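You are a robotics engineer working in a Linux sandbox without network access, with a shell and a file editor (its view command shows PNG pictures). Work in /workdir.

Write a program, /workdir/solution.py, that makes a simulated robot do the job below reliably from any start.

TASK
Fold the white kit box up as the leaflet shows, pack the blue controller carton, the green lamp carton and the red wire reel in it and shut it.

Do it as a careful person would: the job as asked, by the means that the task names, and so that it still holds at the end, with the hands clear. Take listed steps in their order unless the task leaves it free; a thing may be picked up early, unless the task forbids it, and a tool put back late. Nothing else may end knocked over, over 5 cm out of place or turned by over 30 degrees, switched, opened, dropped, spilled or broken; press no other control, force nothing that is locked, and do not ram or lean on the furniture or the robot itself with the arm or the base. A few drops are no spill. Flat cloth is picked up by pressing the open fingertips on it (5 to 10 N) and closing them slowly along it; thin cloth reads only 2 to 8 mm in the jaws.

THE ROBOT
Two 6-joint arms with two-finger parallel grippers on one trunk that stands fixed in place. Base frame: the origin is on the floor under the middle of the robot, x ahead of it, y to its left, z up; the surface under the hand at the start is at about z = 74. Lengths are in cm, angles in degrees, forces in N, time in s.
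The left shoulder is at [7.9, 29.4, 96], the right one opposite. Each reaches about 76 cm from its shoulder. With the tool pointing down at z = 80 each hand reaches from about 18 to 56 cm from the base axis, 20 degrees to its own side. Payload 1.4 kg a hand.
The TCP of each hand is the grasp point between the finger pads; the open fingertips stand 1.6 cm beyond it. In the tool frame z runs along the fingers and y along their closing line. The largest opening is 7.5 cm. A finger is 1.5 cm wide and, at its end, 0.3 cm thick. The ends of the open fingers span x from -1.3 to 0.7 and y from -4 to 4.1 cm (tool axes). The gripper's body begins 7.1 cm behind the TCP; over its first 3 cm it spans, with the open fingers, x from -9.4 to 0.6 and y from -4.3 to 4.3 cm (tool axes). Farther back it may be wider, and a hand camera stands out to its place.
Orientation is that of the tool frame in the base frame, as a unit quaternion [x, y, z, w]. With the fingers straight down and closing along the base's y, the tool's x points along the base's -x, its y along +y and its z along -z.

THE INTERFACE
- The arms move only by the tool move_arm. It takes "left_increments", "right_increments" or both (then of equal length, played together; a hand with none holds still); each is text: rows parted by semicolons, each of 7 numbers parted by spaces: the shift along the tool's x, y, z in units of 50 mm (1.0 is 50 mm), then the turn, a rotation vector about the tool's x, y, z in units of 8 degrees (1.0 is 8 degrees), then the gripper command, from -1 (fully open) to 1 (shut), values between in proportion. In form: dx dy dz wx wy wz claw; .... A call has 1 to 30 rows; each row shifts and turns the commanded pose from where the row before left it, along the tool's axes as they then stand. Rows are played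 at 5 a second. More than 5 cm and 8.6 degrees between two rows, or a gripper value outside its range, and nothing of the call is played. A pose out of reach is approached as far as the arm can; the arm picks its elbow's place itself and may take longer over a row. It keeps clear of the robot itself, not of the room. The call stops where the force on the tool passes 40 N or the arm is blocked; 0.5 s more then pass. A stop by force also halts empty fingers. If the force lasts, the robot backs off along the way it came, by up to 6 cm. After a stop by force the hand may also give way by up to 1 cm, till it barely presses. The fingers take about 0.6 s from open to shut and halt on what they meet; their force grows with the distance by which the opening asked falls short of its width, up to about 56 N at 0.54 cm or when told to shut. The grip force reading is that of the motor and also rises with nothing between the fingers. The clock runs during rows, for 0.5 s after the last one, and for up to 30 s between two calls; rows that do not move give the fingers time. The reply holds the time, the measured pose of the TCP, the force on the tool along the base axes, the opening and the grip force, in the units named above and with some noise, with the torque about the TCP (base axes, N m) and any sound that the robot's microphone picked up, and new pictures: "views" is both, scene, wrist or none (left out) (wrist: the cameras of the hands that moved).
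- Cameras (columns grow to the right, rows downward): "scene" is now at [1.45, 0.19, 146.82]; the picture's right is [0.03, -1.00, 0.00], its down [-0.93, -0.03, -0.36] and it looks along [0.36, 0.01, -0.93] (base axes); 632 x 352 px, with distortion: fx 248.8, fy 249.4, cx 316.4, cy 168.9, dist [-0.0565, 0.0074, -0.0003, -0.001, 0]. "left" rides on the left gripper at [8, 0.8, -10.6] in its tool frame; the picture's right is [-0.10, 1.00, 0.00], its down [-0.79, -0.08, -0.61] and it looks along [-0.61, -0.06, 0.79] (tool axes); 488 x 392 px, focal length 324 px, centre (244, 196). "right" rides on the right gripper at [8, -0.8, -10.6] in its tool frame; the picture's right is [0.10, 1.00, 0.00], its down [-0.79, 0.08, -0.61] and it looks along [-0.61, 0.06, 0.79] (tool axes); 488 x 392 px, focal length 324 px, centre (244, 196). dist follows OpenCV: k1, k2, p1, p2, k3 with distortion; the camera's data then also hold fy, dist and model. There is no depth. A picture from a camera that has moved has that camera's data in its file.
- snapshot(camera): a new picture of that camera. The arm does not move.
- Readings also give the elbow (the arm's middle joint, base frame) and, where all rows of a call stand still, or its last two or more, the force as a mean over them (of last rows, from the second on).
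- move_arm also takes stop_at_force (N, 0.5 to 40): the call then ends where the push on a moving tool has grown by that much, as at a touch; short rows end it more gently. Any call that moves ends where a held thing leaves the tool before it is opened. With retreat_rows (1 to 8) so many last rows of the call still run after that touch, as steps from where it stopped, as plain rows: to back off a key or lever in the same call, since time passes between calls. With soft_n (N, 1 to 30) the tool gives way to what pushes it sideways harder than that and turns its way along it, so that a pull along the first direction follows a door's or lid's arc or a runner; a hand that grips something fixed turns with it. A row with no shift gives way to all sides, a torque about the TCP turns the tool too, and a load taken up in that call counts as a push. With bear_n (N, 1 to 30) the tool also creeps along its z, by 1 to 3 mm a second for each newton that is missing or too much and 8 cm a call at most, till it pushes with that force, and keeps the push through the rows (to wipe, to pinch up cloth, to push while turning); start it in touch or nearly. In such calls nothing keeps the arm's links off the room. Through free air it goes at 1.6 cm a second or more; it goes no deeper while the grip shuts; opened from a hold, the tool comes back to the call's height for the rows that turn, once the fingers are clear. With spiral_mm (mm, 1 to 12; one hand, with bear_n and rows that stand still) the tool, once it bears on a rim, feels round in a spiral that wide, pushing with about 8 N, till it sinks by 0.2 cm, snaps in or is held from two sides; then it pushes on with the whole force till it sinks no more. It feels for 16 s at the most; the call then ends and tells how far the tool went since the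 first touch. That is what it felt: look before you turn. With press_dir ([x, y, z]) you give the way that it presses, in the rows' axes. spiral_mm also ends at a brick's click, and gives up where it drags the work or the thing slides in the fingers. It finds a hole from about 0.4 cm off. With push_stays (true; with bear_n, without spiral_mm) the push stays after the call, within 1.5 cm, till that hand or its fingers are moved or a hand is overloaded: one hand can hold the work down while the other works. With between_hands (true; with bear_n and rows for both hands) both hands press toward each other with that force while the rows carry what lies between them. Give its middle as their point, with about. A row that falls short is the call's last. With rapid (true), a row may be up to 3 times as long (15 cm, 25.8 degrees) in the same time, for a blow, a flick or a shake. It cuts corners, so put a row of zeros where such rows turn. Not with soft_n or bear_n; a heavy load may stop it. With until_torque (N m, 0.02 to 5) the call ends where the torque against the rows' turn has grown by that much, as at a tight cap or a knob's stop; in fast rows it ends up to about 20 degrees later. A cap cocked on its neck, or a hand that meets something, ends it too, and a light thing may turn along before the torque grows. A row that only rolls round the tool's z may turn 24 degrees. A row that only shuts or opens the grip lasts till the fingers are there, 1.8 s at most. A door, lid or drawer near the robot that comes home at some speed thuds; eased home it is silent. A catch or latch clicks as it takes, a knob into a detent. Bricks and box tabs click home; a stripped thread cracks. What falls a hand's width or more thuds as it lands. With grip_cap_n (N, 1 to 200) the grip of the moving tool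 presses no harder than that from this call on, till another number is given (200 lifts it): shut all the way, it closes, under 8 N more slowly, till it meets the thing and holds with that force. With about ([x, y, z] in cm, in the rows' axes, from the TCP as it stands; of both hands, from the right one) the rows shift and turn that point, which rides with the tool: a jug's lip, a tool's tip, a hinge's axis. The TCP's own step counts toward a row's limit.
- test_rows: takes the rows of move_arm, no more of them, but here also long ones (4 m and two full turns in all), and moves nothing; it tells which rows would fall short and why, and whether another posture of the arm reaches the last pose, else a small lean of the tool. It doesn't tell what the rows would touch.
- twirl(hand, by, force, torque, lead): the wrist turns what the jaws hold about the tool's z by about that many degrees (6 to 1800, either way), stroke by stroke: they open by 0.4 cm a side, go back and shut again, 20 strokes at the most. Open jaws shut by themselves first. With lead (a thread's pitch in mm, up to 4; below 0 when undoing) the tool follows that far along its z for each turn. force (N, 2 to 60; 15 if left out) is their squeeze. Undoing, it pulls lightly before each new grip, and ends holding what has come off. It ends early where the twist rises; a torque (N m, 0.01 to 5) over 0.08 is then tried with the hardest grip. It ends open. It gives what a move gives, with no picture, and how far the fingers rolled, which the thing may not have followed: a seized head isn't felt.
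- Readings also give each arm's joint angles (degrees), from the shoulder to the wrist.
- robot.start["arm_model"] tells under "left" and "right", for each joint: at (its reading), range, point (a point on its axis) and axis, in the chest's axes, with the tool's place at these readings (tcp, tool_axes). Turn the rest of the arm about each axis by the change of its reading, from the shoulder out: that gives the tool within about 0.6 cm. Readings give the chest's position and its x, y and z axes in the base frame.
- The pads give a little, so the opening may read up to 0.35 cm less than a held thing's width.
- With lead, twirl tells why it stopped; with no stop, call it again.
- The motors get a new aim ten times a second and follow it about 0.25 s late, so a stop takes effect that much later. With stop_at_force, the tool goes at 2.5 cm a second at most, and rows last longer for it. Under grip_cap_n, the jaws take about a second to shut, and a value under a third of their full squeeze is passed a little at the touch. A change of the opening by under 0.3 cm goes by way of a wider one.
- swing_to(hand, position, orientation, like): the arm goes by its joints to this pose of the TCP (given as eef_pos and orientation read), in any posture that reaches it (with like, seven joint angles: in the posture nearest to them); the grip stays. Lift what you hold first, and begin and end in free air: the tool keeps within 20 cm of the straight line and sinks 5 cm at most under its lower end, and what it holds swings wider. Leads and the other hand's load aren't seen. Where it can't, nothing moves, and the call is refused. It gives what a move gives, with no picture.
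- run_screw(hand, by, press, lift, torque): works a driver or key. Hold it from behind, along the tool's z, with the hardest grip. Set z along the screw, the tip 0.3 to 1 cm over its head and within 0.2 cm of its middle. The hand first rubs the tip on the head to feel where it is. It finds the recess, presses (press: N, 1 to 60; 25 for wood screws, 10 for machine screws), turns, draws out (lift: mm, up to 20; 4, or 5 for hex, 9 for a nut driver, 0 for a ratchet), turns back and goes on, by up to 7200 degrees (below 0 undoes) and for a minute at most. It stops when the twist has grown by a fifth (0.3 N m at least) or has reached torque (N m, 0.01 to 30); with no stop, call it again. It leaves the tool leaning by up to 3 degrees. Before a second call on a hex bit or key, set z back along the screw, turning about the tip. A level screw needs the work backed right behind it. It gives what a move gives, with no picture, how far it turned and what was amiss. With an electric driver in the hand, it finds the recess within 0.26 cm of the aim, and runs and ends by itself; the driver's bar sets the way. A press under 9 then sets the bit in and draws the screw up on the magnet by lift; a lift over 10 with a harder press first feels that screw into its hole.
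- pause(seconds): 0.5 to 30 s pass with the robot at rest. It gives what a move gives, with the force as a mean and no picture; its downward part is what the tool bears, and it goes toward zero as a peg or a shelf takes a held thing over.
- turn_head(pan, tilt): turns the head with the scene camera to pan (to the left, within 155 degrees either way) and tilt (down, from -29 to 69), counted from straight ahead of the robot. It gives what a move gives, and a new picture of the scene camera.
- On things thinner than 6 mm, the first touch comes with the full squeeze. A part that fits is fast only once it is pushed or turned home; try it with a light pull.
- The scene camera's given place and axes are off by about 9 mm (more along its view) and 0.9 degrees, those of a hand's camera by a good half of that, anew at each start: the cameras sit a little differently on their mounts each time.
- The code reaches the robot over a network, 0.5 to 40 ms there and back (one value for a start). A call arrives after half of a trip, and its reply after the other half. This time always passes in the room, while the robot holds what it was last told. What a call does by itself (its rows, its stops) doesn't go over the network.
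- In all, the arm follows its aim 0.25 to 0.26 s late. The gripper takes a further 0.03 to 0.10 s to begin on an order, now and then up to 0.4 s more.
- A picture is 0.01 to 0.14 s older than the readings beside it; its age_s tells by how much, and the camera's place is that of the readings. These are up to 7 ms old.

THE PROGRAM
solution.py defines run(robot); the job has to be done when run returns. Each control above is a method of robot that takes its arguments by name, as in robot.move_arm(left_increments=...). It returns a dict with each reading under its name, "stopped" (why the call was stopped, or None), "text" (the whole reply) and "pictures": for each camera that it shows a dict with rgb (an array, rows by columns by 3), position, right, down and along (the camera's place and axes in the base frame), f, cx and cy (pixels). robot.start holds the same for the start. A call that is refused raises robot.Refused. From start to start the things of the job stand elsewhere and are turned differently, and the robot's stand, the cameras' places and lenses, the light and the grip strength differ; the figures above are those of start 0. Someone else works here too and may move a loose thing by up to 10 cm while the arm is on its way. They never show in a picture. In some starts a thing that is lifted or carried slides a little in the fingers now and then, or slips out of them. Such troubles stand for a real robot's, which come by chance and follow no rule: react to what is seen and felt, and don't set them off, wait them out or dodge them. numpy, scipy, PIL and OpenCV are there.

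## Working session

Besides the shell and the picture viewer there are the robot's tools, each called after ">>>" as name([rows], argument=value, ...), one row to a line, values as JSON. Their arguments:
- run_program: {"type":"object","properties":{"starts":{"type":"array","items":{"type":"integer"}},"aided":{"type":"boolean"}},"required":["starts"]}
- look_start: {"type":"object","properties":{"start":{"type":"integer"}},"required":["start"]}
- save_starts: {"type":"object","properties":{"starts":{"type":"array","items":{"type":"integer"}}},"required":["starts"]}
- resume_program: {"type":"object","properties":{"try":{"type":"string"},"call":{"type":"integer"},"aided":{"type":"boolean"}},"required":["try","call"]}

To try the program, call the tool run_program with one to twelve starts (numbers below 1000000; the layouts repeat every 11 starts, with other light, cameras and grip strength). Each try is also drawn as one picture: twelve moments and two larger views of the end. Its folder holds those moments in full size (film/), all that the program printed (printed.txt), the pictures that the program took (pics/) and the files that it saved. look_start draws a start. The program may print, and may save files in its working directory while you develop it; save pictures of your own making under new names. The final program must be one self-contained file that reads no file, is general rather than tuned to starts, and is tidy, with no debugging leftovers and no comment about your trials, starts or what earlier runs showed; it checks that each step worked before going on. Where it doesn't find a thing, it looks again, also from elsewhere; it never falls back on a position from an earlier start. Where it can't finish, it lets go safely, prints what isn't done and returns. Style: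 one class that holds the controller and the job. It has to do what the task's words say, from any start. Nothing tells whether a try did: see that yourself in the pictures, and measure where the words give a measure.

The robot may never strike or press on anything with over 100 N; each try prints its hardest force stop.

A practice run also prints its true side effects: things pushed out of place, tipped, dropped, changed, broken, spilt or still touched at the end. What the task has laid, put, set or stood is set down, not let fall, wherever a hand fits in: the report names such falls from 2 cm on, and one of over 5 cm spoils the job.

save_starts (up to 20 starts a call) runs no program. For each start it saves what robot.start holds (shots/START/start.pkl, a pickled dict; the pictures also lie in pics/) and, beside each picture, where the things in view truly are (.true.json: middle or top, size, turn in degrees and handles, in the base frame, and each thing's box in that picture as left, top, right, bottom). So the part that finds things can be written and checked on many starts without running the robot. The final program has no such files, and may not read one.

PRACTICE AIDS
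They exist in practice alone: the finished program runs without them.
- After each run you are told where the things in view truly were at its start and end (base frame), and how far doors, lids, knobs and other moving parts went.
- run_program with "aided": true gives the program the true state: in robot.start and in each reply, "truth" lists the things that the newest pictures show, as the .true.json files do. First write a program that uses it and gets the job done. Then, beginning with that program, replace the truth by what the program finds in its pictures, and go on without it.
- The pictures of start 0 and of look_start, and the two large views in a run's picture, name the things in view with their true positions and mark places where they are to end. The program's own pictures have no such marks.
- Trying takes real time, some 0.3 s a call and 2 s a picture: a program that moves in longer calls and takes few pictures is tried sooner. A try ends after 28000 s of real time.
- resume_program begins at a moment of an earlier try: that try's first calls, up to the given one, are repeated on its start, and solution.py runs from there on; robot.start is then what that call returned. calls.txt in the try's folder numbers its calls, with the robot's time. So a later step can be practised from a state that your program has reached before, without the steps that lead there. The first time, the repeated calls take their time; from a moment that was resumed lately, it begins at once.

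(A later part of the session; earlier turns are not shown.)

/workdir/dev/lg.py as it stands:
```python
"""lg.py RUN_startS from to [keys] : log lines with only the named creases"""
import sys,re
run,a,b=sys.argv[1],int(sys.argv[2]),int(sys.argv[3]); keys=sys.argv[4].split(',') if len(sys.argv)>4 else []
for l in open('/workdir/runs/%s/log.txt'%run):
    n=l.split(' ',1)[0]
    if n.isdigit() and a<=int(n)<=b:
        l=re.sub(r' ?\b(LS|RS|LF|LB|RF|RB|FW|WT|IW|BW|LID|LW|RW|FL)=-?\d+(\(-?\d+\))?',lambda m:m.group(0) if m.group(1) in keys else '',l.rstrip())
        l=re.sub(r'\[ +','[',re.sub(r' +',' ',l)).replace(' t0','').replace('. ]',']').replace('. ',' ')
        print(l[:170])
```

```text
truly, parts that move: white kit box left side turns from 90 (shut) to 0 (open) degrees: -0 at the start, -0 to 152.6 on the way, 89.7 at the end; white kit box left front ear turns from 90 (shut) to 0 (open) degrees: -0 at the start, -50.1 to 159.2 on the way, 89.6 at the end; white kit box left back ear turns from 90 (shut) to 0 (open) degrees: 0 at the start, -50.1 to 150.8 on the way, 89.5 at the end; white kit box front wall turns from 90 (shut) to 0 (open) degrees: -0 at the start, -1.9 to 91.1 on the way, 89.5 at the end; white kit box wall top turns from 90 (shut) to 0 (open) degrees: -0 at the start, -0.5 to 86.2 on the way, 83.5 at the end; white kit box inner wall turns from 90 (shut) to 0 (open) degrees: -0 at the start, -0 to 108.1 on the way, 95.7 at the end; white kit box back wall turns from 90 (shut) to 0 (open) degrees: -0 at the start, -9.2 to 90.5 on the way, 87.7 at the end; white kit box left lid wing turns from 90 (shut) to 0 (open) degrees: 0 at the start, 0 to 165.2 on the way, 93.9 at the end

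start 75: the program ran to its end; ended at 1457 s after 894 calls; force stops 1, the hardest at 40 N; side effects: none; picture: runs/088_start75/film.png
truly, at the start (base frame, cm): white kit box middle [52.8, -9.4, 74.1], turned -26.0 degrees; blue controller carton middle [35.3, 11.2, 74.9], turned 138.0 degrees; white kit box inside top [52.9, -9.2, 74.3], turned -26.0 degrees; green lamp carton middle [34.2, 0.1, 74.9], turned 168.0 degrees; red wire reel middle [30.2, -31.0, 74.9], turned 76.0 degrees; white kit box left front ear middle [38.6, -12.7, 74.1], turned to -0.0 degrees (shut 90.0, open 0.0); white kit box inner wall middle [46.1, -22.8, 74.1], turned to -0.0 degrees (shut 90.0, open 0.0); white kit box left side middle [42.7, -4.4, 74.1], turned to -0.0 degrees (shut 90.0, open 0.0); white kit box wall top middle [47.4, -20.2, 74.1], turned to -0.0 degrees (shut 90.0, open 0.0); white kit box front wall middle [48.7, -17.6, 74.1], turned to -0.0 degrees (shut 90.0, open 0.0); white kit box left back ear middle [46.8, 3.8, 74.1], turned to 0.0 degrees (shut 90.0, open 0.0); white kit box right front ear middle [58.7, -22.6, 74.1], turned to -0.0 degrees (shut 90.0, open 0.0); white kit box back wall middle [56.9, -1.1, 74.1], turned to -0.0 degrees (shut 90.0, open 0.0); white kit box right side middle [62.8, -14.3, 74.1], turned to -0.0 degrees (shut 90.0, open 0.0); white kit box left lid wing middle [51.8, 11.5, 74.1], turned to 0.0 degrees (shut 90.0, open 0.0)
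truly, at the end (base frame, cm): white kit box middle [36.3, 1.7, 74.1], turned 180.0 degrees; blue controller carton middle [40.0, 1.2, 75.2], turned 91.0 degrees; white kit box inside top [36.3, 1.5, 74.3], turned 180.0 degrees; green lamp carton middle [33.4, 3.8, 75.2], turned -179.0 degrees; red wire reel middle [32.7, -0.7, 75.2], turned -171.0 degrees; white kit box wall top middle [36.3, 8.0, 79.3], turned to 83.4 degrees (shut 90.0, open 0.0); white kit box front wall middle [36.3, 8.3, 76.7], turned to 89.5 degrees (shut 90.0, open 0.0); white kit box inner wall middle [36.3, 7.6, 76.8], turned to 95.7 degrees (shut 90.0, open 0.0); white kit box lid flap middle [36.3, 7.2, 76.7], turned to 85.2 degrees (shut 90.0, open 0.0); white kit box back wall middle [36.3, -5.1, 76.7], turned to 87.7 degrees (shut 90.0, open 0.0); white kit box right back ear middle [30.5, -4.7, 76.7], turned to 89.5 degrees (shut 90.0, open 0.0); white kit box left back ear middle [42.1, -4.7, 76.7], turned to 89.5 degrees (shut 90.0, open 0.0); white kit box lid middle [36.3, 1.0, 79.0], turned to 94.5 degrees (shut 90.0, open 0.0); white kit box right side middle [27.7, 1.7, 76.7], turned to 89.7 degrees (shut 90.0, open 0.0); white kit box right lid wing middle [28.2, 1.2, 77.1], turned to 91.2 degrees (shut 90.0, open 0.0); white kit box left side middle [45.0, 1.7, 76.7], turned to 89.7 degrees (shut 90.0, open 0.0)
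truly, parts that move: white kit box left front ear turns from 90 (shut) to 0 (open) degrees: -0 at the start, -27.9 to 155.9 on the way, 89.6 at the end; white kit box inner wall turns from 90 (shut) to 0 (open) degrees: -0 at the start, -0 to 107.8 on the way, 95.7 at the end; white kit box left side turns from 90 (shut) to 0 (open) degrees: -0 at the start, -0 to 146.9 on the way, 89.7 at the end; white kit box wall top turns from 90 (shut) to 0 (open) degrees: -0 at the start, -0 to 86.9 on the way, 83.4 at the end; white kit box front wall turns from 90 (shut) to 0 (open) degrees: -0 at the start, -1.7 to 91.6 on the way, 89.5 at the end; white kit box left back ear turns from 90 (shut) to 0 (open) degrees: 0 at the start, -27.9 to 157 on the way, 89.5 at the end; white kit box right front ear turns from 90 (shut) to 0 (open) degrees: -0 at the start, -36.1 to 159.7 on the way, 89.6 at the end; white kit box back wall turns from 90 (shut) to 0 (open) degrees: -0 at the start, -2.4 to 90.6 on the way, 87.7 at the end

start 76: the program ran to its end; ended at 1527 s after 966 calls; force stops 0; side effects: none; picture: runs/088_start76/film.png
truly, at the start (base frame, cm): white kit box middle [41.7, -10.6, 74.1], turned -49.0 degrees; blue controller carton middle [23.9, 26.0, 74.9], turned -136.0 degrees; white kit box inside top [41.8, -10.5, 74.3], turned -49.0 degrees; green lamp carton middle [31.6, -44.0, 74.9], turned -171.0 degrees; red wire reel middle [43.5, -38.0, 74.9], turned -107.0 degrees; white kit box right front ear middle [41.9, -25.2, 74.1], turned to -0.0 degrees (shut 90.0, open 0.0); white kit box inner wall middle [30.3, -20.4, 74.1], turned to -0.0 degrees (shut 90.0, open 0.0); white kit box wall top middle [32.5, -18.5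, 74.1], turned to -0.0 degrees (shut 90.0, open 0.0); white kit box front wall middle [34.6, -16.6, 74.1], turned to -0.0 degrees (shut 90.0, open 0.0); white kit box right side middle [49.0, -19.2, 74.1], turned to -0.0 degrees (shut 90.0, open 0.0); white kit box left front ear middle [27.4, -8.1, 74.1], turned to -0.0 degrees (shut 90.0, open 0.0); white kit box right back ear middle [55.9, -13.2, 74.1], turned to 0.0 degrees (shut 90.0, open 0.0); white kit box left lid wing middle [49.0, 8.9, 74.1], turned to 0.0 degrees (shut 90.0, open 0.0); white kit box back wall middle [48.7, -4.6, 74.1], turned to -0.0 degrees (shut 90.0, open 0.0); white kit box left side middle [34.4, -2.1, 74.1], turned to -0.0 degrees (shut 90.0, open 0.0); white kit box left back ear middle [41.4, 3.8, 74.1], turned to 0.0 degrees (shut 90.0, open 0.0)
truly, at the end (base frame, cm): white kit box middle [36.0, 2.3, 74.1], turned -180.0 degrees; blue controller carton middle [39.9, 1.4, 75.2], turned 91.0 degrees; white kit box inside top [36.0, 2.1, 74.3], turned -180.0 degrees; green lamp carton middle [32.8, 4.4, 75.2], turned 180.0 degrees; red wire reel middle [32.5, -0.7, 75.2], turned -5.0 degrees; white kit box wall top middle [36.0, 8.6, 79.3], turned to 87.6 degrees (shut 90.0, open 0.0); white kit box front wall middle [36.0, 9.0, 76.7], turned to 89.4 degrees (shut 90.0, open 0.0); white kit box inner wall middle [36.0, 8.2, 76.8], turned to 91.6 degrees (shut 90.0, open 0.0); white kit box lid flap middle [36.0, 7.8, 76.7], turned to 85.2 degrees (shut 90.0, open 0.0); white kit box back wall middle [36.0, -4.5, 76.7], turned to 87.7 degrees (shut 90.0, open 0.0); white kit box right back ear middle [30.2, -4.1, 76.7], turned to 89.5 degrees (shut 90.0, open 0.0); white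 kit box lid middle [36.0, 1.6, 79.0], turned to 94.5 degrees (shut 90.0, open 0.0); white kit box left back ear middle [41.8, -4.1, 76.7], turned to 89.5 degrees (shut 90.0, open 0.0); white kit box right side middle [27.3, 2.3, 76.7], turned to 89.7 degrees (shut 90.0, open 0.0); white kit box right lid wing middle [27.9, 1.8, 77.1], turned to 91.6 degrees (shut 90.0, open 0.0); white kit box left side middle [44.7, 2.3, 76.7], turned to 89.7 degrees (shut 90.0, open 0.0)
truly, parts that move: white kit box right front ear turns from 90 (shut) to 0 (open) degrees: -0 at the start, -28.6 to 158.9 on the way, 89.6 at the end; white kit box inner wall turns from 90 (shut) to 0 (open) degrees: -0 at the start, -0.1 to 106.1 on the way, 91.6 at the end; white kit box wall top turns from 90 (shut) to 0 (open) degrees: -0 at the start, -0.9 to 97.2 on the way, 87.6 at the end; white kit box front wall turns from 90 (shut) to 0 (open) degrees: -0 at the start, -5 to 90.6 on the way, 89.4 at the end; white kit box right side turns from 90 (shut) to 0 (open) degrees: -0 at the start, -0 to 147.1 on the way, 89.7 at the end; white kit box left front ear turns from 90 (shut) to 0 (open) degrees: -0 at the start, -44.7 to 154.8 on the way, 89.6 at the end; white kit box right back ear turns from 90 (shut) to 0 (open) degrees: 0 at the start, -28.6 to 158.8 on the way, 89.5 at the end; white kit box left lid wing turns from 90 (shut) to 0 (open) degrees: 0 at the start, 0 to 162.3 on the way, 92.1 at the end

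start 77: the program ran to its end; ended at 1528 s after 939 calls; force stops 1, the hardest at 40 N; side effects: none; picture: runs/088_start77/film.png
truly, at the start (base frame, cm): white kit box middle [41.4, 5.3, 74.1], turned -72.0 degrees; blue controller carton middle [48.2, 29.4, 74.9], turned 101.0 degrees; white kit box inside top [41.6, 5.4, 74.3], turned -72.0 degrees; green lamp carton middle [53.8, -11.6, 74.9], turned 55.0 degrees; red wire reel middle [38.1, -16.1, 74.9], turned -119.0 degrees; white kit box left front ear middle [29.2, 13.2, 74.1], turned to -0.0 degrees (shut 90.0, open 0.0); white kit box left side middle [38.0, 16.0, 74.1], turned to -0.0 degrees (shut 90.0, open 0.0); white kit box right front ear middle [36.0, -8.1, 74.1], turned to -0.0 degrees (shut 90.0, open 0.0); white kit box inner wall middle [27.1, 0.8, 74.1], turned to -0.0 degrees (shut 90.0, open 0.0); white kit box wall top middle [29.9, 1.7, 74.1], turned to -0.0 degrees (shut 90.0, open 0.0); white kit box front wall middle [32.6, 2.5, 74.1], turned to -0.0 degrees (shut 90.0, open 0.0); white kit box left back ear middle [46.8, 18.8, 74.1], turned to 0.0 degrees (shut 90.0, open 0.0); white kit box right side middle [44.8, -5.4, 74.1], turned to -0.0 degrees (shut 90.0, open 0.0); white kit box back wall middle [50.2, 8.1, 74.1], turned to -0.0 degrees (shut 90.0, open 0.0); white kit box left lid wing middle [55.7, 20.4, 74.1], turned to 0.0 degrees (shut 90.0, open 0.0); white kit box right back ear middle [53.5, -2.6, 74.1], turned to 0.0 degrees (shut 90.0, open 0.0)
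truly, at the end (base frame, cm): white kit box middle [35.8, 2.5, 74.1], turned -177.0 degrees; blue controller carton middle [39.8, 1.9, 75.2], turned 93.0 degrees; white kit box inside top [35.8, 2.3, 74.3], turned -177.0 degrees; green lamp carton middle [32.8, 4.4, 75.2], turned 2.0 degrees; red wire reel middle [32.3, -0.5, 75.2], turned -30.0 degrees; white kit box wall top middle [35.5, 8.8, 79.3], turned to 84.8 degrees (shut 90.0, open 0.0); white kit box front wall middle [35.5, 9.1, 76.7], turned to 89.5 degrees (shut 90.0, open 0.0); white kit box inner wall middle [35.5, 8.4, 76.8], turned to 94.3 degrees (shut 90.0, open 0.0); white kit box lid flap middle [35.5, 8.0, 76.5], turned to 84.4 degrees (shut 90.0, open 0.0); white kit box right back ear middle [30.2, -4.1, 76.7], turned to 89.7 degrees (shut 90.0, open 0.0); white kit box back wall middle [36.1, -4.3, 76.7], turned to 87.7 degrees (shut 90.0, open 0.0); white kit box left back ear middle [41.8, -3.6, 76.7], turned to 89.5 degrees (shut 90.0, open 0.0); white kit box lid middle [35.8, 1.8, 78.9], turned to 95.3 degrees (shut 90.0, open 0.0); white kit box right side middle [27.1, 2.1, 76.7], turned to 89.8 degrees (shut 90.0, open 0.0); white kit box left side middle [44.4, 2.9, 76.7], turned to 90.6 degrees (shut 90.0, open 0.0); white kit box left lid wing middle [43.9, 2.3, 77.0], turned to 92.6 degrees (shut 90.0, open 0.0)
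truly, parts that move: white kit box left front ear turns from 90 (shut) to 0 (open) degrees: -0 at the start, -70.1 to 155.5 on the way, 89.6 at the end; white kit box left side turns from 90 (shut) to 0 (open) degrees: -0 at the start, -0 to 158.4 on the way, 90.6 at the end; white kit box right front ear turns from 90 (shut) to 0 (open) degrees: -0 at the start, -41.2 to 159.6 on the way, 89.6 at the end; white kit box inner wall turns from 90 (shut) to 0 (open) degrees: -0 at the start, -0 to 108.7 on the way, 94.3 at the end; white kit box wall top turns from 90 (shut) to 0 (open) degrees: -0 at the start, -0.4 to 97.6 on the way, 84.8 at the end; white kit box front wall turns from 90 (shut) to 0 (open) degrees: -0 at the start, -1.4 to 90.6 on the way, 89.5 at the end; white kit box left back ear turns from 90 (shut) to 0 (open) degrees: 0 at the start, -70.1 to 156.1 on the way, 89.5 at the end; white kit box right side turns from 90 (shut) to 0 (open) degrees: -0 at the start, -0 to 150.2 on the way, 89.8 at the end

start 78: the program ran to its end; ended at 1708 s after 1091 calls; force stops 3, the hardest at 40 N; side effects: none; picture: runs/088_start78/film.png
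truly, at the start (base frame, cm): white kit box middle [33.1, 9.7, 74.1], turned -116.0 degrees; blue controller carton middle [40.9, 30.2, 74.9], turned -129.0 degrees; white kit box inside top [33.2, 9.6, 74.3], turned -116.0 degrees; green lamp carton middle [27.9, -28.6, 74.9], turned 153.0 degrees; red wire reel middle [37.9, -25.3, 74.9], turned -120.0 degrees; white kit box front wall middle [24.8, 13.8, 74.1], turned to -0.0 degrees (shut 90.0, open 0.0); white kit box left front ear middle [29.7, 23.8, 74.1], turned to -0.0 degrees (shut 90.0, open 0.0); white kit box right back ear middle [36.4, -4.4, 74.1], turned to 0.0 degrees (shut 90.0, open 0.0); white kit box wall top middle [22.2, 15.0, 74.1], turned to -0.0 degrees (shut 90.0, open 0.0); white kit box left side middle [38.0, 19.8, 74.1], turned to -0.0 degrees (shut 90.0, open 0.0); white kit box inner wall middle [19.6, 16.3, 74.1], turned to -0.0 degrees (shut 90.0, open 0.0); white kit box right side middle [28.2, -0.4, 74.1], turned to -0.0 degrees (shut 90.0, open 0.0); white kit box right lid wing middle [45.0, -7.4, 74.1], turned to 0.0 degrees (shut 90.0, open 0.0); white kit box back wall middle [41.4, 5.7, 74.1], turned to -0.0 degrees (shut 90.0, open 0.0); white kit box left back ear middle [46.2, 15.8, 74.1], turned to 0.0 degrees (shut 90.0, open 0.0); white kit box right front ear middle [19.9, 3.7, 74.1], turned to -0.0 degrees (shut 90.0, open 0.0)
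truly, at the end (base frame, cm): white kit box middle [37.0, 2.3, 74.1], turned 180.0 degrees; blue controller carton middle [40.6, 1.9, 75.2], turned 90.0 degrees; white kit box inside top [37.0, 2.2, 74.3], turned 180.0 degrees; green lamp carton middle [33.9, 4.6, 75.2], turned 179.0 degrees; red wire reel middle [33.2, -0.4, 75.2], turned -27.0 degrees; white kit box wall top middle [37.0, 8.7, 79.3], turned to 86.5 degrees (shut 90.0, open 0.0); white kit box front wall middle [37.0, 9.0, 76.7], turned to 89.4 degrees (shut 90.0, open 0.0); white kit box inner wall middle [37.0, 8.3, 76.8], turned to 92.6 degrees (shut 90.0, open 0.0); white kit box lid flap middle [37.0, 7.9, 76.6], turned to 85.3 degrees (shut 90.0, open 0.0); white kit box back wall middle [36.9, -4.4, 76.7], turned to 88.1 degrees (shut 90.0, open 0.0); white kit box right back ear middle [31.1, -4.0, 76.7], turned to 89.5 degrees (shut 90.0, open 0.0); white kit box lid middle [37.0, 1.7, 79.0], turned to 94.5 degrees (shut 90.0, open 0.0); white kit box left back ear middle [42.7, -4.1, 76.7], turned to 89.5 degrees (shut 90.0, open 0.0); white kit box right side middle [28.3, 2.4, 76.7], turned to 89.7 degrees (shut 90.0, open 0.0); white kit box left side middle [45.6, 2.3, 76.7], turned to 90.3 degrees (shut 90.0, open 0.0); white kit box left lid wing middle [45.1, 1.8, 77.1], turned to 91.2 degrees (shut 90.0, open 0.0)
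truly, parts that move: white kit box front wall turns from 90 (shut) to 0 (open) degrees: -0 at the start, -0.3 to 90.6 on the way, 89.4 at the end; white kit box left front ear turns from 90 (shut) to 0 (open) degrees: -0 at the start, -47.9 to 156.2 on the way, 89.6 at the end; white kit box right back ear turns from 90 (shut) to 0 (open) degrees: 0 at the start, -49.2 to 159.2 on the way, 89.5 at the end; white kit box wall top turns from 90 (shut) to 0 (open) degrees: -0 at the start, -0 to 97.5 on the way, 86.5 at the end; white kit box left side turns from 90 (shut) to 0 (open) degrees: -0 at the start, -0 to 151.8 on the way, 90.3 at the end; white kit box inner wall turns from 90 (shut) to 0 (open) degrees: -0 at the start, -0 to 108.8 on the way, 92.6 at the end; white kit box right side turns from 90 (shut) to 0 (open) degrees: -0 at the start, -0 to 152.2 on the way, 89.7 at the end; white kit box right lid wing turns from 90 (shut) to 0 (open) degrees: 0 at the start, 0 to 162.7 on the way, 92.4 at the end

start 79: the program ran to its end; ended at 1542 s after 938 calls; force stops 0; side effects: none; picture: runs/088_start79/film.png
truly, at the start (base frame, cm): white kit box middle [37.2, 7.1, 74.1], turned -94.0 degrees; blue controller carton middle [22.4, 28.5, 74.9], turned -149.0 degrees; white kit box inside top [37.4, 7.1, 74.3], turned -94.0 degrees; green lamp carton middle [21.4, -28.6, 74.9], turned -104.0 degrees; red wire reel middle [54.5, -27.0, 74.9], turned -81.0 degrees; white kit box front wall middle [28.0, 7.7, 74.1], turned to -0.0 degrees (shut 90.0, open 0.0); white kit box wall top middle [25.1, 7.8, 74.1], turned to -0.0 degrees (shut 90.0, open 0.0); white kit box inner wall middle [22.3, 8.0, 74.1], turned to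 -0.0 degrees (shut 90.0, open 0.0); white kit box left front ear middle [28.7, 18.8, 74.1], turned to -0.0 degrees (shut 90.0, open 0.0); white kit box left side middle [37.9, 18.3, 74.1], turned to -0.0 degrees (shut 90.0, open 0.0); white kit box right front ear middle [27.3, -3.5, 74.1], turned to -0.0 degrees (shut 90.0, open 0.0); white kit box right side middle [36.5, -4.1, 74.1], turned to -0.0 degrees (shut 90.0, open 0.0); white kit box back wall middle [46.4, 6.5, 74.1], turned to -0.0 degrees (shut 90.0, open 0.0); white kit box right back ear middle [45.7, -4.7, 74.1], turned to 0.0 degrees (shut 90.0, open 0.0); white kit box left back ear middle [47.1, 17.7, 74.1], turned to 0.0 degrees (shut 90.0, open 0.0); white kit box right lid wing middle [54.8, -4.1, 74.1], turned to 0.0 degrees (shut 90.0, open 0.0)
truly, at the end (base frame, cm): white kit box middle [35.7, 2.4, 74.1], turned -180.0 degrees; blue controller carton middle [39.4, 1.7, 75.2], turned 90.0 degrees; white kit box inside top [35.7, 2.2, 74.3], turned -180.0 degrees; green lamp carton middle [32.4, 4.7, 75.2], turned -180.0 degrees; red wire reel middle [31.9, -0.4, 75.2], turned -56.0 degrees; white kit box wall top middle [35.7, 8.7, 79.3], turned to 85.8 degrees (shut 90.0, open 0.0); white kit box front wall middle [35.7, 9.1, 76.7], turned to 89.5 degrees (shut 90.0, open 0.0); white kit box inner wall middle [35.7, 8.3, 76.8], turned to 93.4 degrees (shut 90.0, open 0.0); white kit box lid flap middle [35.7, 7.9, 76.5], turned to 84.4 degrees (shut 90.0, open 0.0); white kit box back wall middle [35.7, -4.4, 76.7], turned to 87.7 degrees (shut 90.0, open 0.0); white kit box right back ear middle [29.9, -4.0, 76.7], turned to 89.5 degrees (shut 90.0, open 0.0); white kit box lid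 middle [35.7, 1.7, 78.9], turned to 95.3 degrees (shut 90.0, open 0.0); white kit box left back ear middle [41.5, -4.0, 76.7], turned to 89.5 degrees (shut 90.0, open 0.0); white kit box right side middle [27.0, 2.4, 76.7], turned to 89.9 degrees (shut 90.0, open 0.0); white kit box right lid wing middle [27.6, 1.8, 77.0], turned to 92.4 degrees (shut 90.0, open 0.0); white kit box left side middle [44.3, 2.4, 76.7], turned to 89.9 degrees (shut 90.0, open 0.0)
truly, parts that move: white kit box front wall turns from 90 (shut) to 0 (open) degrees: -0 at the start, -0.3 to 90.6 on the way, 89.5 at the end; white kit box wall top turns from 90 (shut) to 0 (open) degrees: -0 at the start, -0.7 to 98.3 on the way, 85.8 at the end; white kit box inner wall turns from 90 (shut) to 0 (open) degrees: -0 at the start, -0.1 to 106.8 on the way, 93.4 at the end; white kit box left front ear turns from 90 (shut) to 0 (open) degrees: -0 at the start, -44.3 to 155.5 on the way, 89.6 at the end; white kit box left side turns from 90 (shut) to 0 (open) degrees: -0 at the start, -0 to 150.9 on the way, 89.9 at the end; white kit box right front ear turns from 90 (shut) to 0 (open) degrees: -0 at the start, -39.3 to 158.4 on the way, 89.6 at the end; white kit box right side turns from 90 (shut) to 0 (open) degrees: -0 at the start, -0 to 149.7 on the way, 89.9 at the end; white kit box back wall turns from 90 (shut) to 0 (open) degrees: -0 at the start, -1.3 to 90.5 on the way, 87.7 at the end

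start 80: the program ran to its end; ended at 1608 s after 1002 calls; force stops 1, the hardest at 40 N; side effects: none; picture: runs/088_start80/film.png
truly, at the start (base frame, cm): white kit box middle [40.3, 4.3, 74.1], turned -65.0 degrees; blue controller carton middle [36.7, 26.3, 74.9], turned -105.0 degrees; white kit box inside top [40.5, 4.4, 74.3], turned -65.0 degrees; green lamp carton middle [39.8, -20.7, 74.9], turned -94.0 degrees; red wire reel middle [55.1, -15.4, 74.9], turned -40.0 degrees; white kit box left front ear middle [27.2, 10.6, 74.1], turned to -0.0 degrees (shut 90.0, open 0.0); white kit box left side middle [35.6, 14.5, 74.1], turned to -0.0 degrees (shut 90.0, open 0.0); white kit box front wall middle [32.0, 0.5, 74.1], turned to -0.0 degrees (shut 90.0, open 0.0); white kit box left back ear middle [44.0, 18.3, 74.1], turned to 0.0 degrees (shut 90.0, open 0.0); white kit box wall top middle [29.3, -0.8, 74.1], turned to -0.0 degrees (shut 90.0, open 0.0); white kit box inner wall middle [26.8, -1.9, 74.1], turned to -0.0 degrees (shut 90.0, open 0.0); white kit box right front ear middle [36.6, -9.7, 74.1], turned to -0.0 degrees (shut 90.0, open 0.0); white kit box back wall middle [48.7, 8.2, 74.1], turned to -0.0 degrees (shut 90.0, open 0.0); white kit box right side middle [45.0, -5.9, 74.1], turned to -0.0 degrees (shut 90.0, open 0.0); white kit box left lid wing middle [52.7, 21.1, 74.1], turned to 0.0 degrees (shut 90.0, open 0.0); white kit box lid middle [56.6, 11.8, 74.1], turned to -0.0 degrees (shut 90.0, open 0.0)
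truly, at the end (base frame, cm): white kit box middle [36.7, 2.3, 74.1], turned -178.0 degrees; blue controller carton middle [40.5, 2.1, 75.2], turned 92.0 degrees; white kit box inside top [36.7, 2.2, 74.3], turned -178.0 degrees; green lamp carton middle [33.5, 4.8, 75.2], turned -178.0 degrees; red wire reel middle [33.4, -0.8, 75.2], turned 154.0 degrees; white kit box wall top middle [36.5, 8.7, 79.3], turned to 89.0 degrees (shut 90.0, open 0.0); white kit box front wall middle [36.5, 9.0, 76.7], turned to 89.4 degrees (shut 90.0, open 0.0); white kit box inner wall middle [36.5, 8.3, 76.7], turned to 90.2 degrees (shut 90.0, open 0.0); white kit box lid flap middle [36.5, 7.8, 76.6], turned to 84.8 degrees (shut 90.0, open 0.0); white kit box right back ear middle [31.1, -4.2, 76.7], turned to 89.5 degrees (shut 90.0, open 0.0); white kit box back wall middle [36.9, -4.4, 76.7], turned to 87.7 degrees (shut 90.0, open 0.0); white kit box lid middle [36.7, 1.6, 79.0], turned to 94.9 degrees (shut 90.0, open 0.0); white kit box left back ear middle [42.7, -3.8, 76.7], turned to 89.5 degrees (shut 90.0, open 0.0); white kit box right side middle [28.0, 2.1, 76.7], turned to 89.7 degrees (shut 90.0, open 0.0); white kit box right lid wing middle [28.6, 1.6, 77.1], turned to 93.3 degrees (shut 90.0, open 0.0); white kit box left side middle [45.3, 2.6, 76.7], turned to 90.2 degrees (shut 90.0, open 0.0)
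truly, parts that move: white kit box left front ear turns from 90 (shut) to 0 (open) degrees: -0 at the start, -57 to 153.9 on the way, 89.6 at the end; white kit box left side turns from 90 (shut) to 0 (open) degrees: -0 at the start, -0 to 154.5 on the way, 90.2 at the end; white kit box front wall turns from 90 (shut) to 0 (open) degrees: -0 at the start, -1.5 to 90.6 on the way, 89.4 at the end; white kit box left back ear turns from 90 (shut) to 0 (open) degrees: 0 at the start, -56.9 to 156.9 on the way, 89.5 at the end; white kit box wall top turns from 90 (shut) to 0 (open) degrees: -0 at the start, -0.8 to 97.4 on the way, 89 at the end; white kit box inner wall turns from 90 (shut) to 0 (open) degrees: -0 at the start, -0 to 107.7 on the way, 90.2 at the end; white kit box right front ear turns from 90 (shut) to 0 (open) degrees: -0 at the start, -58.1 to 159.8 on the way, 89.6 at the end; white kit box back wall turns from 90 (shut) to 0 (open) degrees: -0 at the start, -4.2 to 90.5 on the way, 87.7 at the end

start 81: the program ran to its end; ended at 1484 s after 942 calls; force stops 1, the hardest at 40 N; side effects: none; picture: runs/088_start81/film.png
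truly, at the start (base frame, cm): white kit box middle [42.6, 12.9, 74.1], turned -117.0 degrees; blue controller carton middle [47.0, 43.5, 74.9], turned 15.0 degrees; white kit box inside top [42.7, 12.8, 74.3], turned -117.0 degrees; green lamp carton middle [42.5, -18.2, 74.9], turned -95.0 degrees; red wire reel middle [56.6, -14.8, 74.9], turned 71.0 degrees; white kit box wall top middle [31.8, 18.4, 74.1], turned to -0.0 degrees (shut 90.0, open 0.0); white kit box inner wall middle [29.2, 19.7, 74.1], turned to -0.0 degrees (shut 90.0, open 0.0); white kit box front wall middle [34.3, 17.1, 74.1], turned to -0.0 degrees (shut 90.0, open 0.0); white kit box left front ear middle [39.4, 27.1, 74.1], turned to -0.0 degrees (shut 90.0, open 0.0); white kit box left side middle [47.6, 22.9, 74.1], turned to -0.0 degrees (shut 90.0, open 0.0); white kit box right front ear middle [29.2, 7.1, 74.1], turned to -0.0 degrees (shut 90.0, open 0.0); white kit box right side middle [37.5, 2.9, 74.1], turned to -0.0 degrees (shut 90.0, open 0.0); white kit box back wall middle [50.8, 8.7, 74.1], turned to -0.0 degrees (shut 90.0, open 0.0); white kit box left back ear middle [55.8, 18.7, 74.1], turned to 0.0 degrees (shut 90.0, open 0.0); white kit box right back ear middle [45.7, -1.2, 74.1], turned to 0.0 degrees (shut 90.0, open 0.0); white kit box lid middle [58.5, 4.8, 74.1], turned to -0.0 degrees (shut 90.0, open 0.0)
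truly, at the end (base frame, cm): white kit box middle [36.0, 1.8, 74.1], turned 179.0 degrees; blue controller carton middle [39.8, 1.1, 75.2], turned -90.0 degrees; white kit box inside top [36.0, 1.6, 74.3], turned 179.0 degrees; green lamp carton middle [33.5, 4.1, 75.2], turned 178.0 degrees; red wire reel middle [32.6, -1.1, 75.2], turned -105.0 degrees; white kit box wall top middle [36.1, 8.1, 79.3], turned to 84.0 degrees (shut 90.0, open 0.0); white kit box front wall middle [36.1, 8.5, 76.7], turned to 89.5 degrees (shut 90.0, open 0.0); white kit box inner wall middle [36.1, 7.7, 76.8], turned to 95.1 degrees (shut 90.0, open 0.0); white kit box lid flap middle [36.0, 7.3, 76.7], turned to 85.3 degrees (shut 90.0, open 0.0); white kit box back wall middle [35.9, -5.0, 76.7], turned to 87.7 degrees (shut 90.0, open 0.0); white kit box right back ear middle [30.1, -4.5, 76.7], turned to 89.5 degrees (shut 90.0, open 0.0); white kit box left back ear middle [41.7, -4.7, 76.7], turned to 89.5 degrees (shut 90.0, open 0.0); white kit box lid middle [36.0, 1.1, 79.0], turned to 94.5 degrees (shut 90.0, open 0.0); white kit box right side middle [27.3, 1.9, 76.7], turned to 89.8 degrees (shut 90.0, open 0.0); white kit box right lid wing middle [27.8, 1.4, 77.1], turned to 92.8 degrees (shut 90.0, open 0.0); white kit box left side middle [44.6, 1.6, 76.7], turned to 89.7 degrees (shut 90.0, open 0.0)
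truly, parts that move: white kit box wall top turns from 90 (shut) to 0 (open) degrees: -0 at the start, -0.6 to 86.9 on the way, 84 at the end; white kit box inner wall turns from 90 (shut) to 0 (open) degrees: -0 at the start, -0 to 108 on the way, 95.1 at the end; white kit box front wall turns from 90 (shut) to 0 (open) degrees: -0 at the start, -1.2 to 91.4 on the way, 89.5 at the end; white kit box left front ear turns from 90 (shut) to 0 (open) degrees: -0 at the start, -28 to 156.2 on the way, 89.6 at the end; white kit box left side turns from 90 (shut) to 0 (open) degrees: -0 at the start, -0 to 147 on the way, 89.7 at the end; white kit box right front ear turns from 90 (shut) to 0 (open) degrees: -0 at the start, -41.9 to 158.8 on the way, 89.6 at the end; white kit box right side turns from 90 (shut) to 0 (open) degrees: -0 at the start, -0 to 150.4 on the way, 89.8 at the end; white kit box back wall turns from 90 (shut) to 0 (open) degrees: -0 at the start, -2.3 to 90.5 on the way, 87.7 at the end

start 82: the program ran to its end; ended at 1427 s after 860 calls; force stops 0; side effects: none; picture: runs/088_start82/film.png
truly, at the start (base frame, cm): white kit box middle [43.0, 6.1, 74.1], turned -113.0 degrees; blue controller carton middle [37.4, 38.9, 74.9], turned 71.0 degrees; white kit box inside top [43.1, 6.0, 74.3], turned -113.0 degrees; green lamp carton middle [31.7, -10.3, 74.9], turned 168.0 degrees; red wire reel middle [46.1, -22.6, 74.9], turned -59.0 degrees; white kit box left front ear middle [38.8, 20.0, 74.1], turned to -0.0 degrees (shut 90.0, open 0.0); white kit box inner wall middle [29.2, 11.9, 74.1], turned to -0.0 degrees (shut 90.0, open 0.0); white kit box wall top middle [31.8, 10.8, 74.1], turned to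 -0.0 degrees (shut 90.0, open 0.0); white kit box front wall middle [34.4, 9.7, 74.1], turned to -0.0 degrees (shut 90.0, open 0.0); white kit box left side middle [47.3, 16.4, 74.1], turned to -0.0 degrees (shut 90.0, open 0.0); white kit box right front ear middle [30.1, -0.7, 74.1], turned to -0.0 degrees (shut 90.0, open 0.0); white kit box right side middle [38.6, -4.3, 74.1], turned to -0.0 degrees (shut 90.0, open 0.0); white kit box left back ear middle [55.8, 12.9, 74.1], turned to 0.0 degrees (shut 90.0, open 0.0); white kit box right back ear middle [47.1, -7.8, 74.1], turned to 0.0 degrees (shut 90.0, open 0.0); white kit box back wall middle [51.5, 2.5, 74.1], turned to -0.0 degrees (shut 90.0, open 0.0); white kit box right lid wing middle [55.9, -10.3, 74.1], turned to 0.0 degrees (shut 90.0, open 0.0)
truly, at the end (base frame, cm): white kit box middle [36.8, 2.2, 74.1], turned -178.0 degrees; blue controller carton middle [40.6, 1.9, 75.2], turned -88.0 degrees; white kit box inside top [36.8, 2.0, 74.3], turned -178.0 degrees; green lamp carton middle [33.5, 4.2, 75.2], turned -177.0 degrees; red wire reel middle [33.2, -1.0, 75.2], turned 40.0 degrees; white kit box wall top middle [36.6, 8.5, 79.3], turned to 83.8 degrees (shut 90.0, open 0.0); white kit box front wall middle [36.6, 8.9, 76.7], turned to 89.5 degrees (shut 90.0, open 0.0); white kit box inner wall middle [36.6, 8.2, 76.8], turned to 95.4 degrees (shut 90.0, open 0.0); white kit box lid flap middle [36.6, 7.7, 76.6], turned to 84.8 degrees (shut 90.0, open 0.0); white kit box back wall middle [37.0, -4.6, 76.7], turned to 87.7 degrees (shut 90.0, open 0.0); white kit box right back ear middle [31.2, -4.3, 76.7], turned to 89.5 degrees (shut 90.0, open 0.0); white kit box left back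 ear middle [42.8, -4.0, 76.7], turned to 89.5 degrees (shut 90.0, open 0.0); white kit box lid middle [36.8, 1.5, 79.0], turned to 94.9 degrees (shut 90.0, open 0.0); white kit box right side middle [28.1, 1.9, 76.7], turned to 89.7 degrees (shut 90.0, open 0.0); white kit box right lid wing middle [28.6, 1.4, 77.1], turned to 91.7 degrees (shut 90.0, open 0.0); white kit box left side middle [45.4, 2.5, 76.7], turned to 89.7 degrees (shut 90.0, open 0.0)
truly, parts that move: white kit box left front ear turns from 90 (shut) to 0 (open) degrees: -0 at the start, -40.1 to 154.5 on the way, 89.6 at the end; white kit box inner wall turns from 90 (shut) to 0 (open) degrees: -0 at the start, -0 to 110.5 on the way, 95.4 at the end; white kit box wall top turns from 90 (shut) to 0 (open) degrees: -0 at the start, -0.5 to 90.8 on the way, 83.8 at the end; white kit box front wall turns from 90 (shut) to 0 (open) degrees: -0 at the start, -1.5 to 91 on the way, 89.5 at the end; white kit box left side turns from 90 (shut) to 0 (open) degrees: -0 at the start, -0 to 149.9 on the way, 89.7 at the end; white kit box right front ear turns from 90 (shut) to 0 (open) degrees: -0 at the start, -38.6 to 158.8 on the way, 89.6 at the end; white kit box right side turns from 90 (shut) to 0 (open) degrees: -0 at the start, -0 to 149.6 on the way, 89.7 at the end; white kit box left back ear turns from 90 (shut) to 0 (open) degrees: 0 at the start, -40.1 to 153 on the way, 89.5 at the end

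start 83: the program ran to its end; ended at 1534 s after 945 calls; force stops 0; side effects: none; picture: runs/088_start83/film.png
truly, at the start (base frame, cm): white kit box middle [40.4, -2.8, 74.1], turned -69.0 degrees; blue controller carton middle [35.5, 17.3, 74.9], turned 165.0 degrees; white kit box inside top [40.6, -2.7, 74.3], turned -69.0 degrees; green lamp carton middle [49.6, -23.9, 74.9], turned -169.0 degrees; red wire reel middle [25.4, -31.4, 74.9], turned -29.0 degrees; white kit box right front ear middle [35.8, -16.6, 74.1], turned to -0.0 degrees (shut 90.0, open 0.0); white kit box right side middle [44.4, -13.3, 74.1], turned to -0.0 degrees (shut 90.0, open 0.0); white kit box left front ear middle [27.7, 4.3, 74.1], turned to -0.0 degrees (shut 90.0, open 0.0); white kit box wall top middle [29.1, -7.1, 74.1], turned to -0.0 degrees (shut 90.0, open 0.0); white kit box inner wall middle [26.4, -8.2, 74.1], turned to -0.0 degrees (shut 90.0, open 0.0); white kit box front wall middle [31.8, -6.1, 74.1], turned to -0.0 degrees (shut 90.0, open 0.0); white kit box left side middle [36.4, 7.7, 74.1], turned to -0.0 degrees (shut 90.0, open 0.0); white kit box right back ear middle [53.0, -9.9, 74.1], turned to 0.0 degrees (shut 90.0, open 0.0); white kit box left back ear middle [44.9, 11.0, 74.1], turned to 0.0 degrees (shut 90.0, open 0.0); white kit box back wall middle [49.0, 0.5, 74.1], turned to -0.0 degrees (shut 90.0, open 0.0); white kit box right lid wing middle [61.0, -5.7, 74.1], turned to 0.0 degrees (shut 90.0, open 0.0)
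truly, at the end (base frame, cm): white kit box middle [35.8, 2.5, 74.1], turned -179.0 degrees; blue controller carton middle [39.8, 1.9, 75.2], turned 91.0 degrees; white kit box inside top [35.8, 2.3, 74.3], turned -179.0 degrees; green lamp carton middle [32.5, 4.5, 75.2], turned -178.0 degrees; red wire reel middle [32.2, -0.4, 75.2], turned 83.0 degrees; white kit box wall top middle [35.6, 8.9, 79.3], turned to 82.7 degrees (shut 90.0, open 0.0); white kit box front wall middle [35.6, 9.2, 76.7], turned to 89.5 degrees (shut 90.0, open 0.0); white kit box inner wall middle [35.6, 8.5, 76.8], turned to 96.4 degrees (shut 90.0, open 0.0); white kit box lid flap middle [35.7, 8.0, 76.5], turned to 84.4 degrees (shut 90.0, open 0.0); white kit box back wall middle [35.9, -4.3, 76.7], turned to 87.7 degrees (shut 90.0, open 0.0); white kit box right back ear middle [30.1, -3.9, 76.7], turned to 89.8 degrees (shut 90.0, open 0.0); white kit box lid middle [35.8, 1.8, 78.9], turned to 95.3 degrees (shut 90.0, open 0.0); white kit box left back ear middle [41.7, -3.7, 76.7], turned to 89.5 degrees (shut 90.0, open 0.0); white kit box right side middle [27.1, 2.3, 76.7], turned to 89.8 degrees (shut 90.0, open 0.0); white kit box right lid wing middle [27.7, 1.8, 77.0], turned to 92.4 degrees (shut 90.0, open 0.0); white kit box left side middle [44.4, 2.7, 76.7], turned to 89.8 degrees (shut 90.0, open 0.0)
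truly, parts that move: white kit box right front ear turns from 90 (shut) to 0 (open) degrees: -0 at the start, -34.1 to 159.2 on the way, 89.6 at the end; white kit box right side turns from 90 (shut) to 0 (open) degrees: -0 at the start, -0 to 148.4 on the way, 89.8 at the end; white kit box left front ear turns from 90 (shut) to 0 (open) degrees: -0 at the start, -51.3 to 156.1 on the way, 89.6 at the end; white kit box wall top turns from 90 (shut) to 0 (open) degrees: -0 at the start, -0.7 to 85.7 on the way, 82.7 at the end; white kit box inner wall turns from 90 (shut) to 0 (open) degrees: -0 at the start, -0 to 107.9 on the way, 96.4 at the end; white kit box front wall turns from 90 (shut) to 0 (open) degrees: -0 at the start, -1.8 to 91 on the way, 89.5 at the end; white kit box left side turns from 90 (shut) to 0 (open) degrees: -0 at the start, -0 to 152.8 on the way, 89.8 at the end; white kit box right back ear turns from 90 (shut) to 0 (open) degrees: 0 at the start, -34 to 159.8 on the way, 89.8 at the end
```

```bash
cd /workdir; grep -c TROUBLE runs/088_start*/log.txt; grep -h TROUBLE runs/088_start*/log.txt | cut -c1-150; grep "MARK 1[01]" runs/088_start73/log.txt; n=$(grep "MARK 11" runs/088_start73/log.txt | cut -d' ' -f1); python3 dev/lg.py 088_start73 $n $((n+62)) | grep -v hardest | cut -c1-130
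```

```text
runs/088_start72/log.txt:0
runs/088_start73/log.txt:7
runs/088_start74/log.txt:0
runs/088_start75/log.txt:0
runs/088_start76/log.txt:0
runs/088_start77/log.txt:2
runs/088_start78/log.txt:0
runs/088_start79/log.txt:0
runs/088_start80/log.txt:1
runs/088_start81/log.txt:0
runs/088_start82/log.txt:0
runs/088_start83/log.txt:2
883 TROUBLE the red wire reel has shifted in the fingers ['pack']
905 TROUBLE the red wire reel has shifted in the fingers ['pack']
927 TROUBLE the red wire reel has shifted in the fingers ['pack']
949 TROUBLE the red wire reel has shifted in the fingers ['pack']
971 TROUBLE the red wire reel has shifted in the fingers ['pack']
994 TROUBLE the red wire reel has shifted in the fingers ['pack']
1017 TROUBLE the red wire reel has shifted in the fingers ['pack']
775 TROUBLE a hand was stopped on its way: stopped in row 13 (left hand): the held thing left the tool; the commanded pose is now the measured one ['p
838 TROUBLE a hand was stopped on its way: stopped in row 12 (right hand): the held thing left the tool; the commanded pose is now the measured one ['
862 TROUBLE the right hand was stopped: stopped in row 1 (right hand): the force on the tool changed by as much as was asked; the commanded pose now l
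760 TROUBLE a hand was stopped on its way: stopped in row 12 (left hand): the held thing left the tool; the commanded pose is now the measured one ['p
834 TROUBLE something is in the way of the item ['pack', 'release']
847 MARK 10 pack the blue controller carton clock 1353.5 real 1450
869 MARK 11 pack the green lamp carton clock 1384.4 real 1475
869 MARK 11 pack the green lamp carton clock 1384.4 real 1475
870 look 0.81 box [35.8 1.8 -180.8] err [-0.3 0.4 0.2]
871 item red s [28.9 -38 0] err [-0.3 0.6 0]
872 pick/travel r[6.4 39.9 6.6] F[1 0 1] w7.5 B36.1,1.4,179
874 item red r [29 -38.4 0] err [-0.2 0.2 0]
875 pick/settle r[6.2 40.3 2.8] F[-1 0 1] w7.5 B36.1,1.4,179
876 pack/pick r[6.2 40.3 0.5] F[0 0 1] w7.5 B36.1,1.4,179
877 pick/grip r[6 40.4 0.4] F[1 -1 0] w4.7 B36.1,1.4,179
878 pack/travel r[3.3 2.6 6.8] F[2 3 0] w4.7 B36.1,1.4,179
881 look r 0.46 box [35.8 1.6 -180.7] err [-0.3 0.2 0.3]
883 item red r [45.6 16.4 0] err [13 17.6 0]
883 TROUBLE the red wire reel has shifted in the fingers ['pack']
883 <lambda> B36.1,1.4,179
884 put_back/travel r[6.3 40.2 2] F[0 0 1] w4.7 B36.1,1.4,179
885 put_back/release r[6.3 40.2 0.5] F[1 0 1] w4.7 B36.1,1.4,179
886 release/grip r[6.3 40.2 0.4] F[-1 0 0] w5.6 B36.1,1.4,179
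887 put_back/release r[5.8 40.4 7.6] F[1 0 -2] w5.6 B36.1,1.4,179
888 back_off/withdraw r[5.8 40.4 7.8] F[1 0 1] w5.6 B36.1,1.4,179
889 back_off/withdraw r[5.7 40.4 7.9] F[2 0 0] w5.6 B36.1,1.4,179
890 back_off/withdraw B36.1,1.4,179
891 retire/travel B36.1,1.4,179
892 look 0.80 box [35.8 1.8 -180.8] err [-0.3 0.4 0.2]
893 item red s [28.7 -38.2 0] err [-0.3 0.7 0]
894 pick/travel r[6.8 40.2 6.5] F[2 0 1] w7.5 B36.1,1.4,179
896 item red r [28.8 -38.6 0] err [-0.2 0.3 0]
897 pick/settle r[6.5 40.4 2.9] F[0 1 1] w7.5 B36.1,1.4,179
898 pack/pick r[6.6 40.5 0.6] F[-1 0 0] w7.5 B36.1,1.4,179
899 pick/grip r[6.6 40.4 0.4] F[-1 0 0] w4.7 B36.1,1.4,179
900 pack/travel r[3.4 2.6 7] F[2 5 0] w4.7 B36.1,1.4,179
903 look r 0.46 box [35.8 1.6 -180.6] err [-0.3 0.2 0.4]
905 item red r [45.5 16.5 0] err [12.9 17.2 0]
905 TROUBLE the red wire reel has shifted in the fingers ['pack']
905 <lambda> B36.1,1.4,179
906 put_back/travel r[6.7 40.5 2.2] F[0 0 1] w4.7 B36.1,1.4,179
907 put_back/release r[6.7 40.5 0.7] F[0 0 1] w4.7 B36.1,1.4,179
908 release/grip r[6.6 40.4 0.6] F[-1 0 0] w5.6 B36.1,1.4,179
909 put_back/release r[6.2 40.7 7.7] F[-1 0 -2] w5.6 B36.1,1.4,179
910 back_off/withdraw r[6.2 40.9 7.9] F[1 -1 0] w5.6 B36.1,1.4,179
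911 back_off/withdraw r[6.2 40.9 8] F[3 -1 0] w5.6 B36.1,1.4,179
912 back_off/withdraw B36.1,1.4,179
913 retire/travel B36.1,1.4,179
914 look 0.80 box [35.8 1.8 -180.8] err [-0.3 0.4 0.2]
915 item red s [28.8 -38.7 0] err [-0.3 0.6 0]
916 pick/travel r[6.5 40.7 6.6] F[1 0 0] w7.5 B36.1,1.4,179
918 item red r [28.9 -39 0] err [-0.2 0.3 0]
919 pick/settle r[6.4 41.1 2.8] F[1 0 1] w7.5 B36.1,1.4,179
920 pack/pick r[6.5 41.1 0.5] F[0 -1 1] w7.5 B36.1,1.4,179
921 pick/grip r[6.3 41.1 0.3] F[2 0 1] w4.7 B36.1,1.4,179
922 pack/travel r[3.3 2.8 6.9] F[-1 -2 0] w4.7 B36.1,1.4,179
925 look r 0.49 box [35.8 1.7 -180.8] err [-0.3 0.3 0.2]
927 item red r [45.6 16.4 0] err [12.9 17.6 0]
927 TROUBLE the red wire reel has shifted in the fingers ['pack']
927 <lambda> B36.1,1.4,179
928 put_back/travel r[6.4 40.8 2] F[-2 0 0] w4.7 B36.1,1.4,179
929 put_back/release r[6.4 40.8 0.6] F[0 0 1] w4.7 B36.1,1.4,179
930 release/grip r[6.3 40.8 0.5] F[2 0 1] w5.6 B36.1,1.4,179
931 put_back/release r[6 41 7.7] F[0 0 -2] w5.6 B36.1,1.4,179
```

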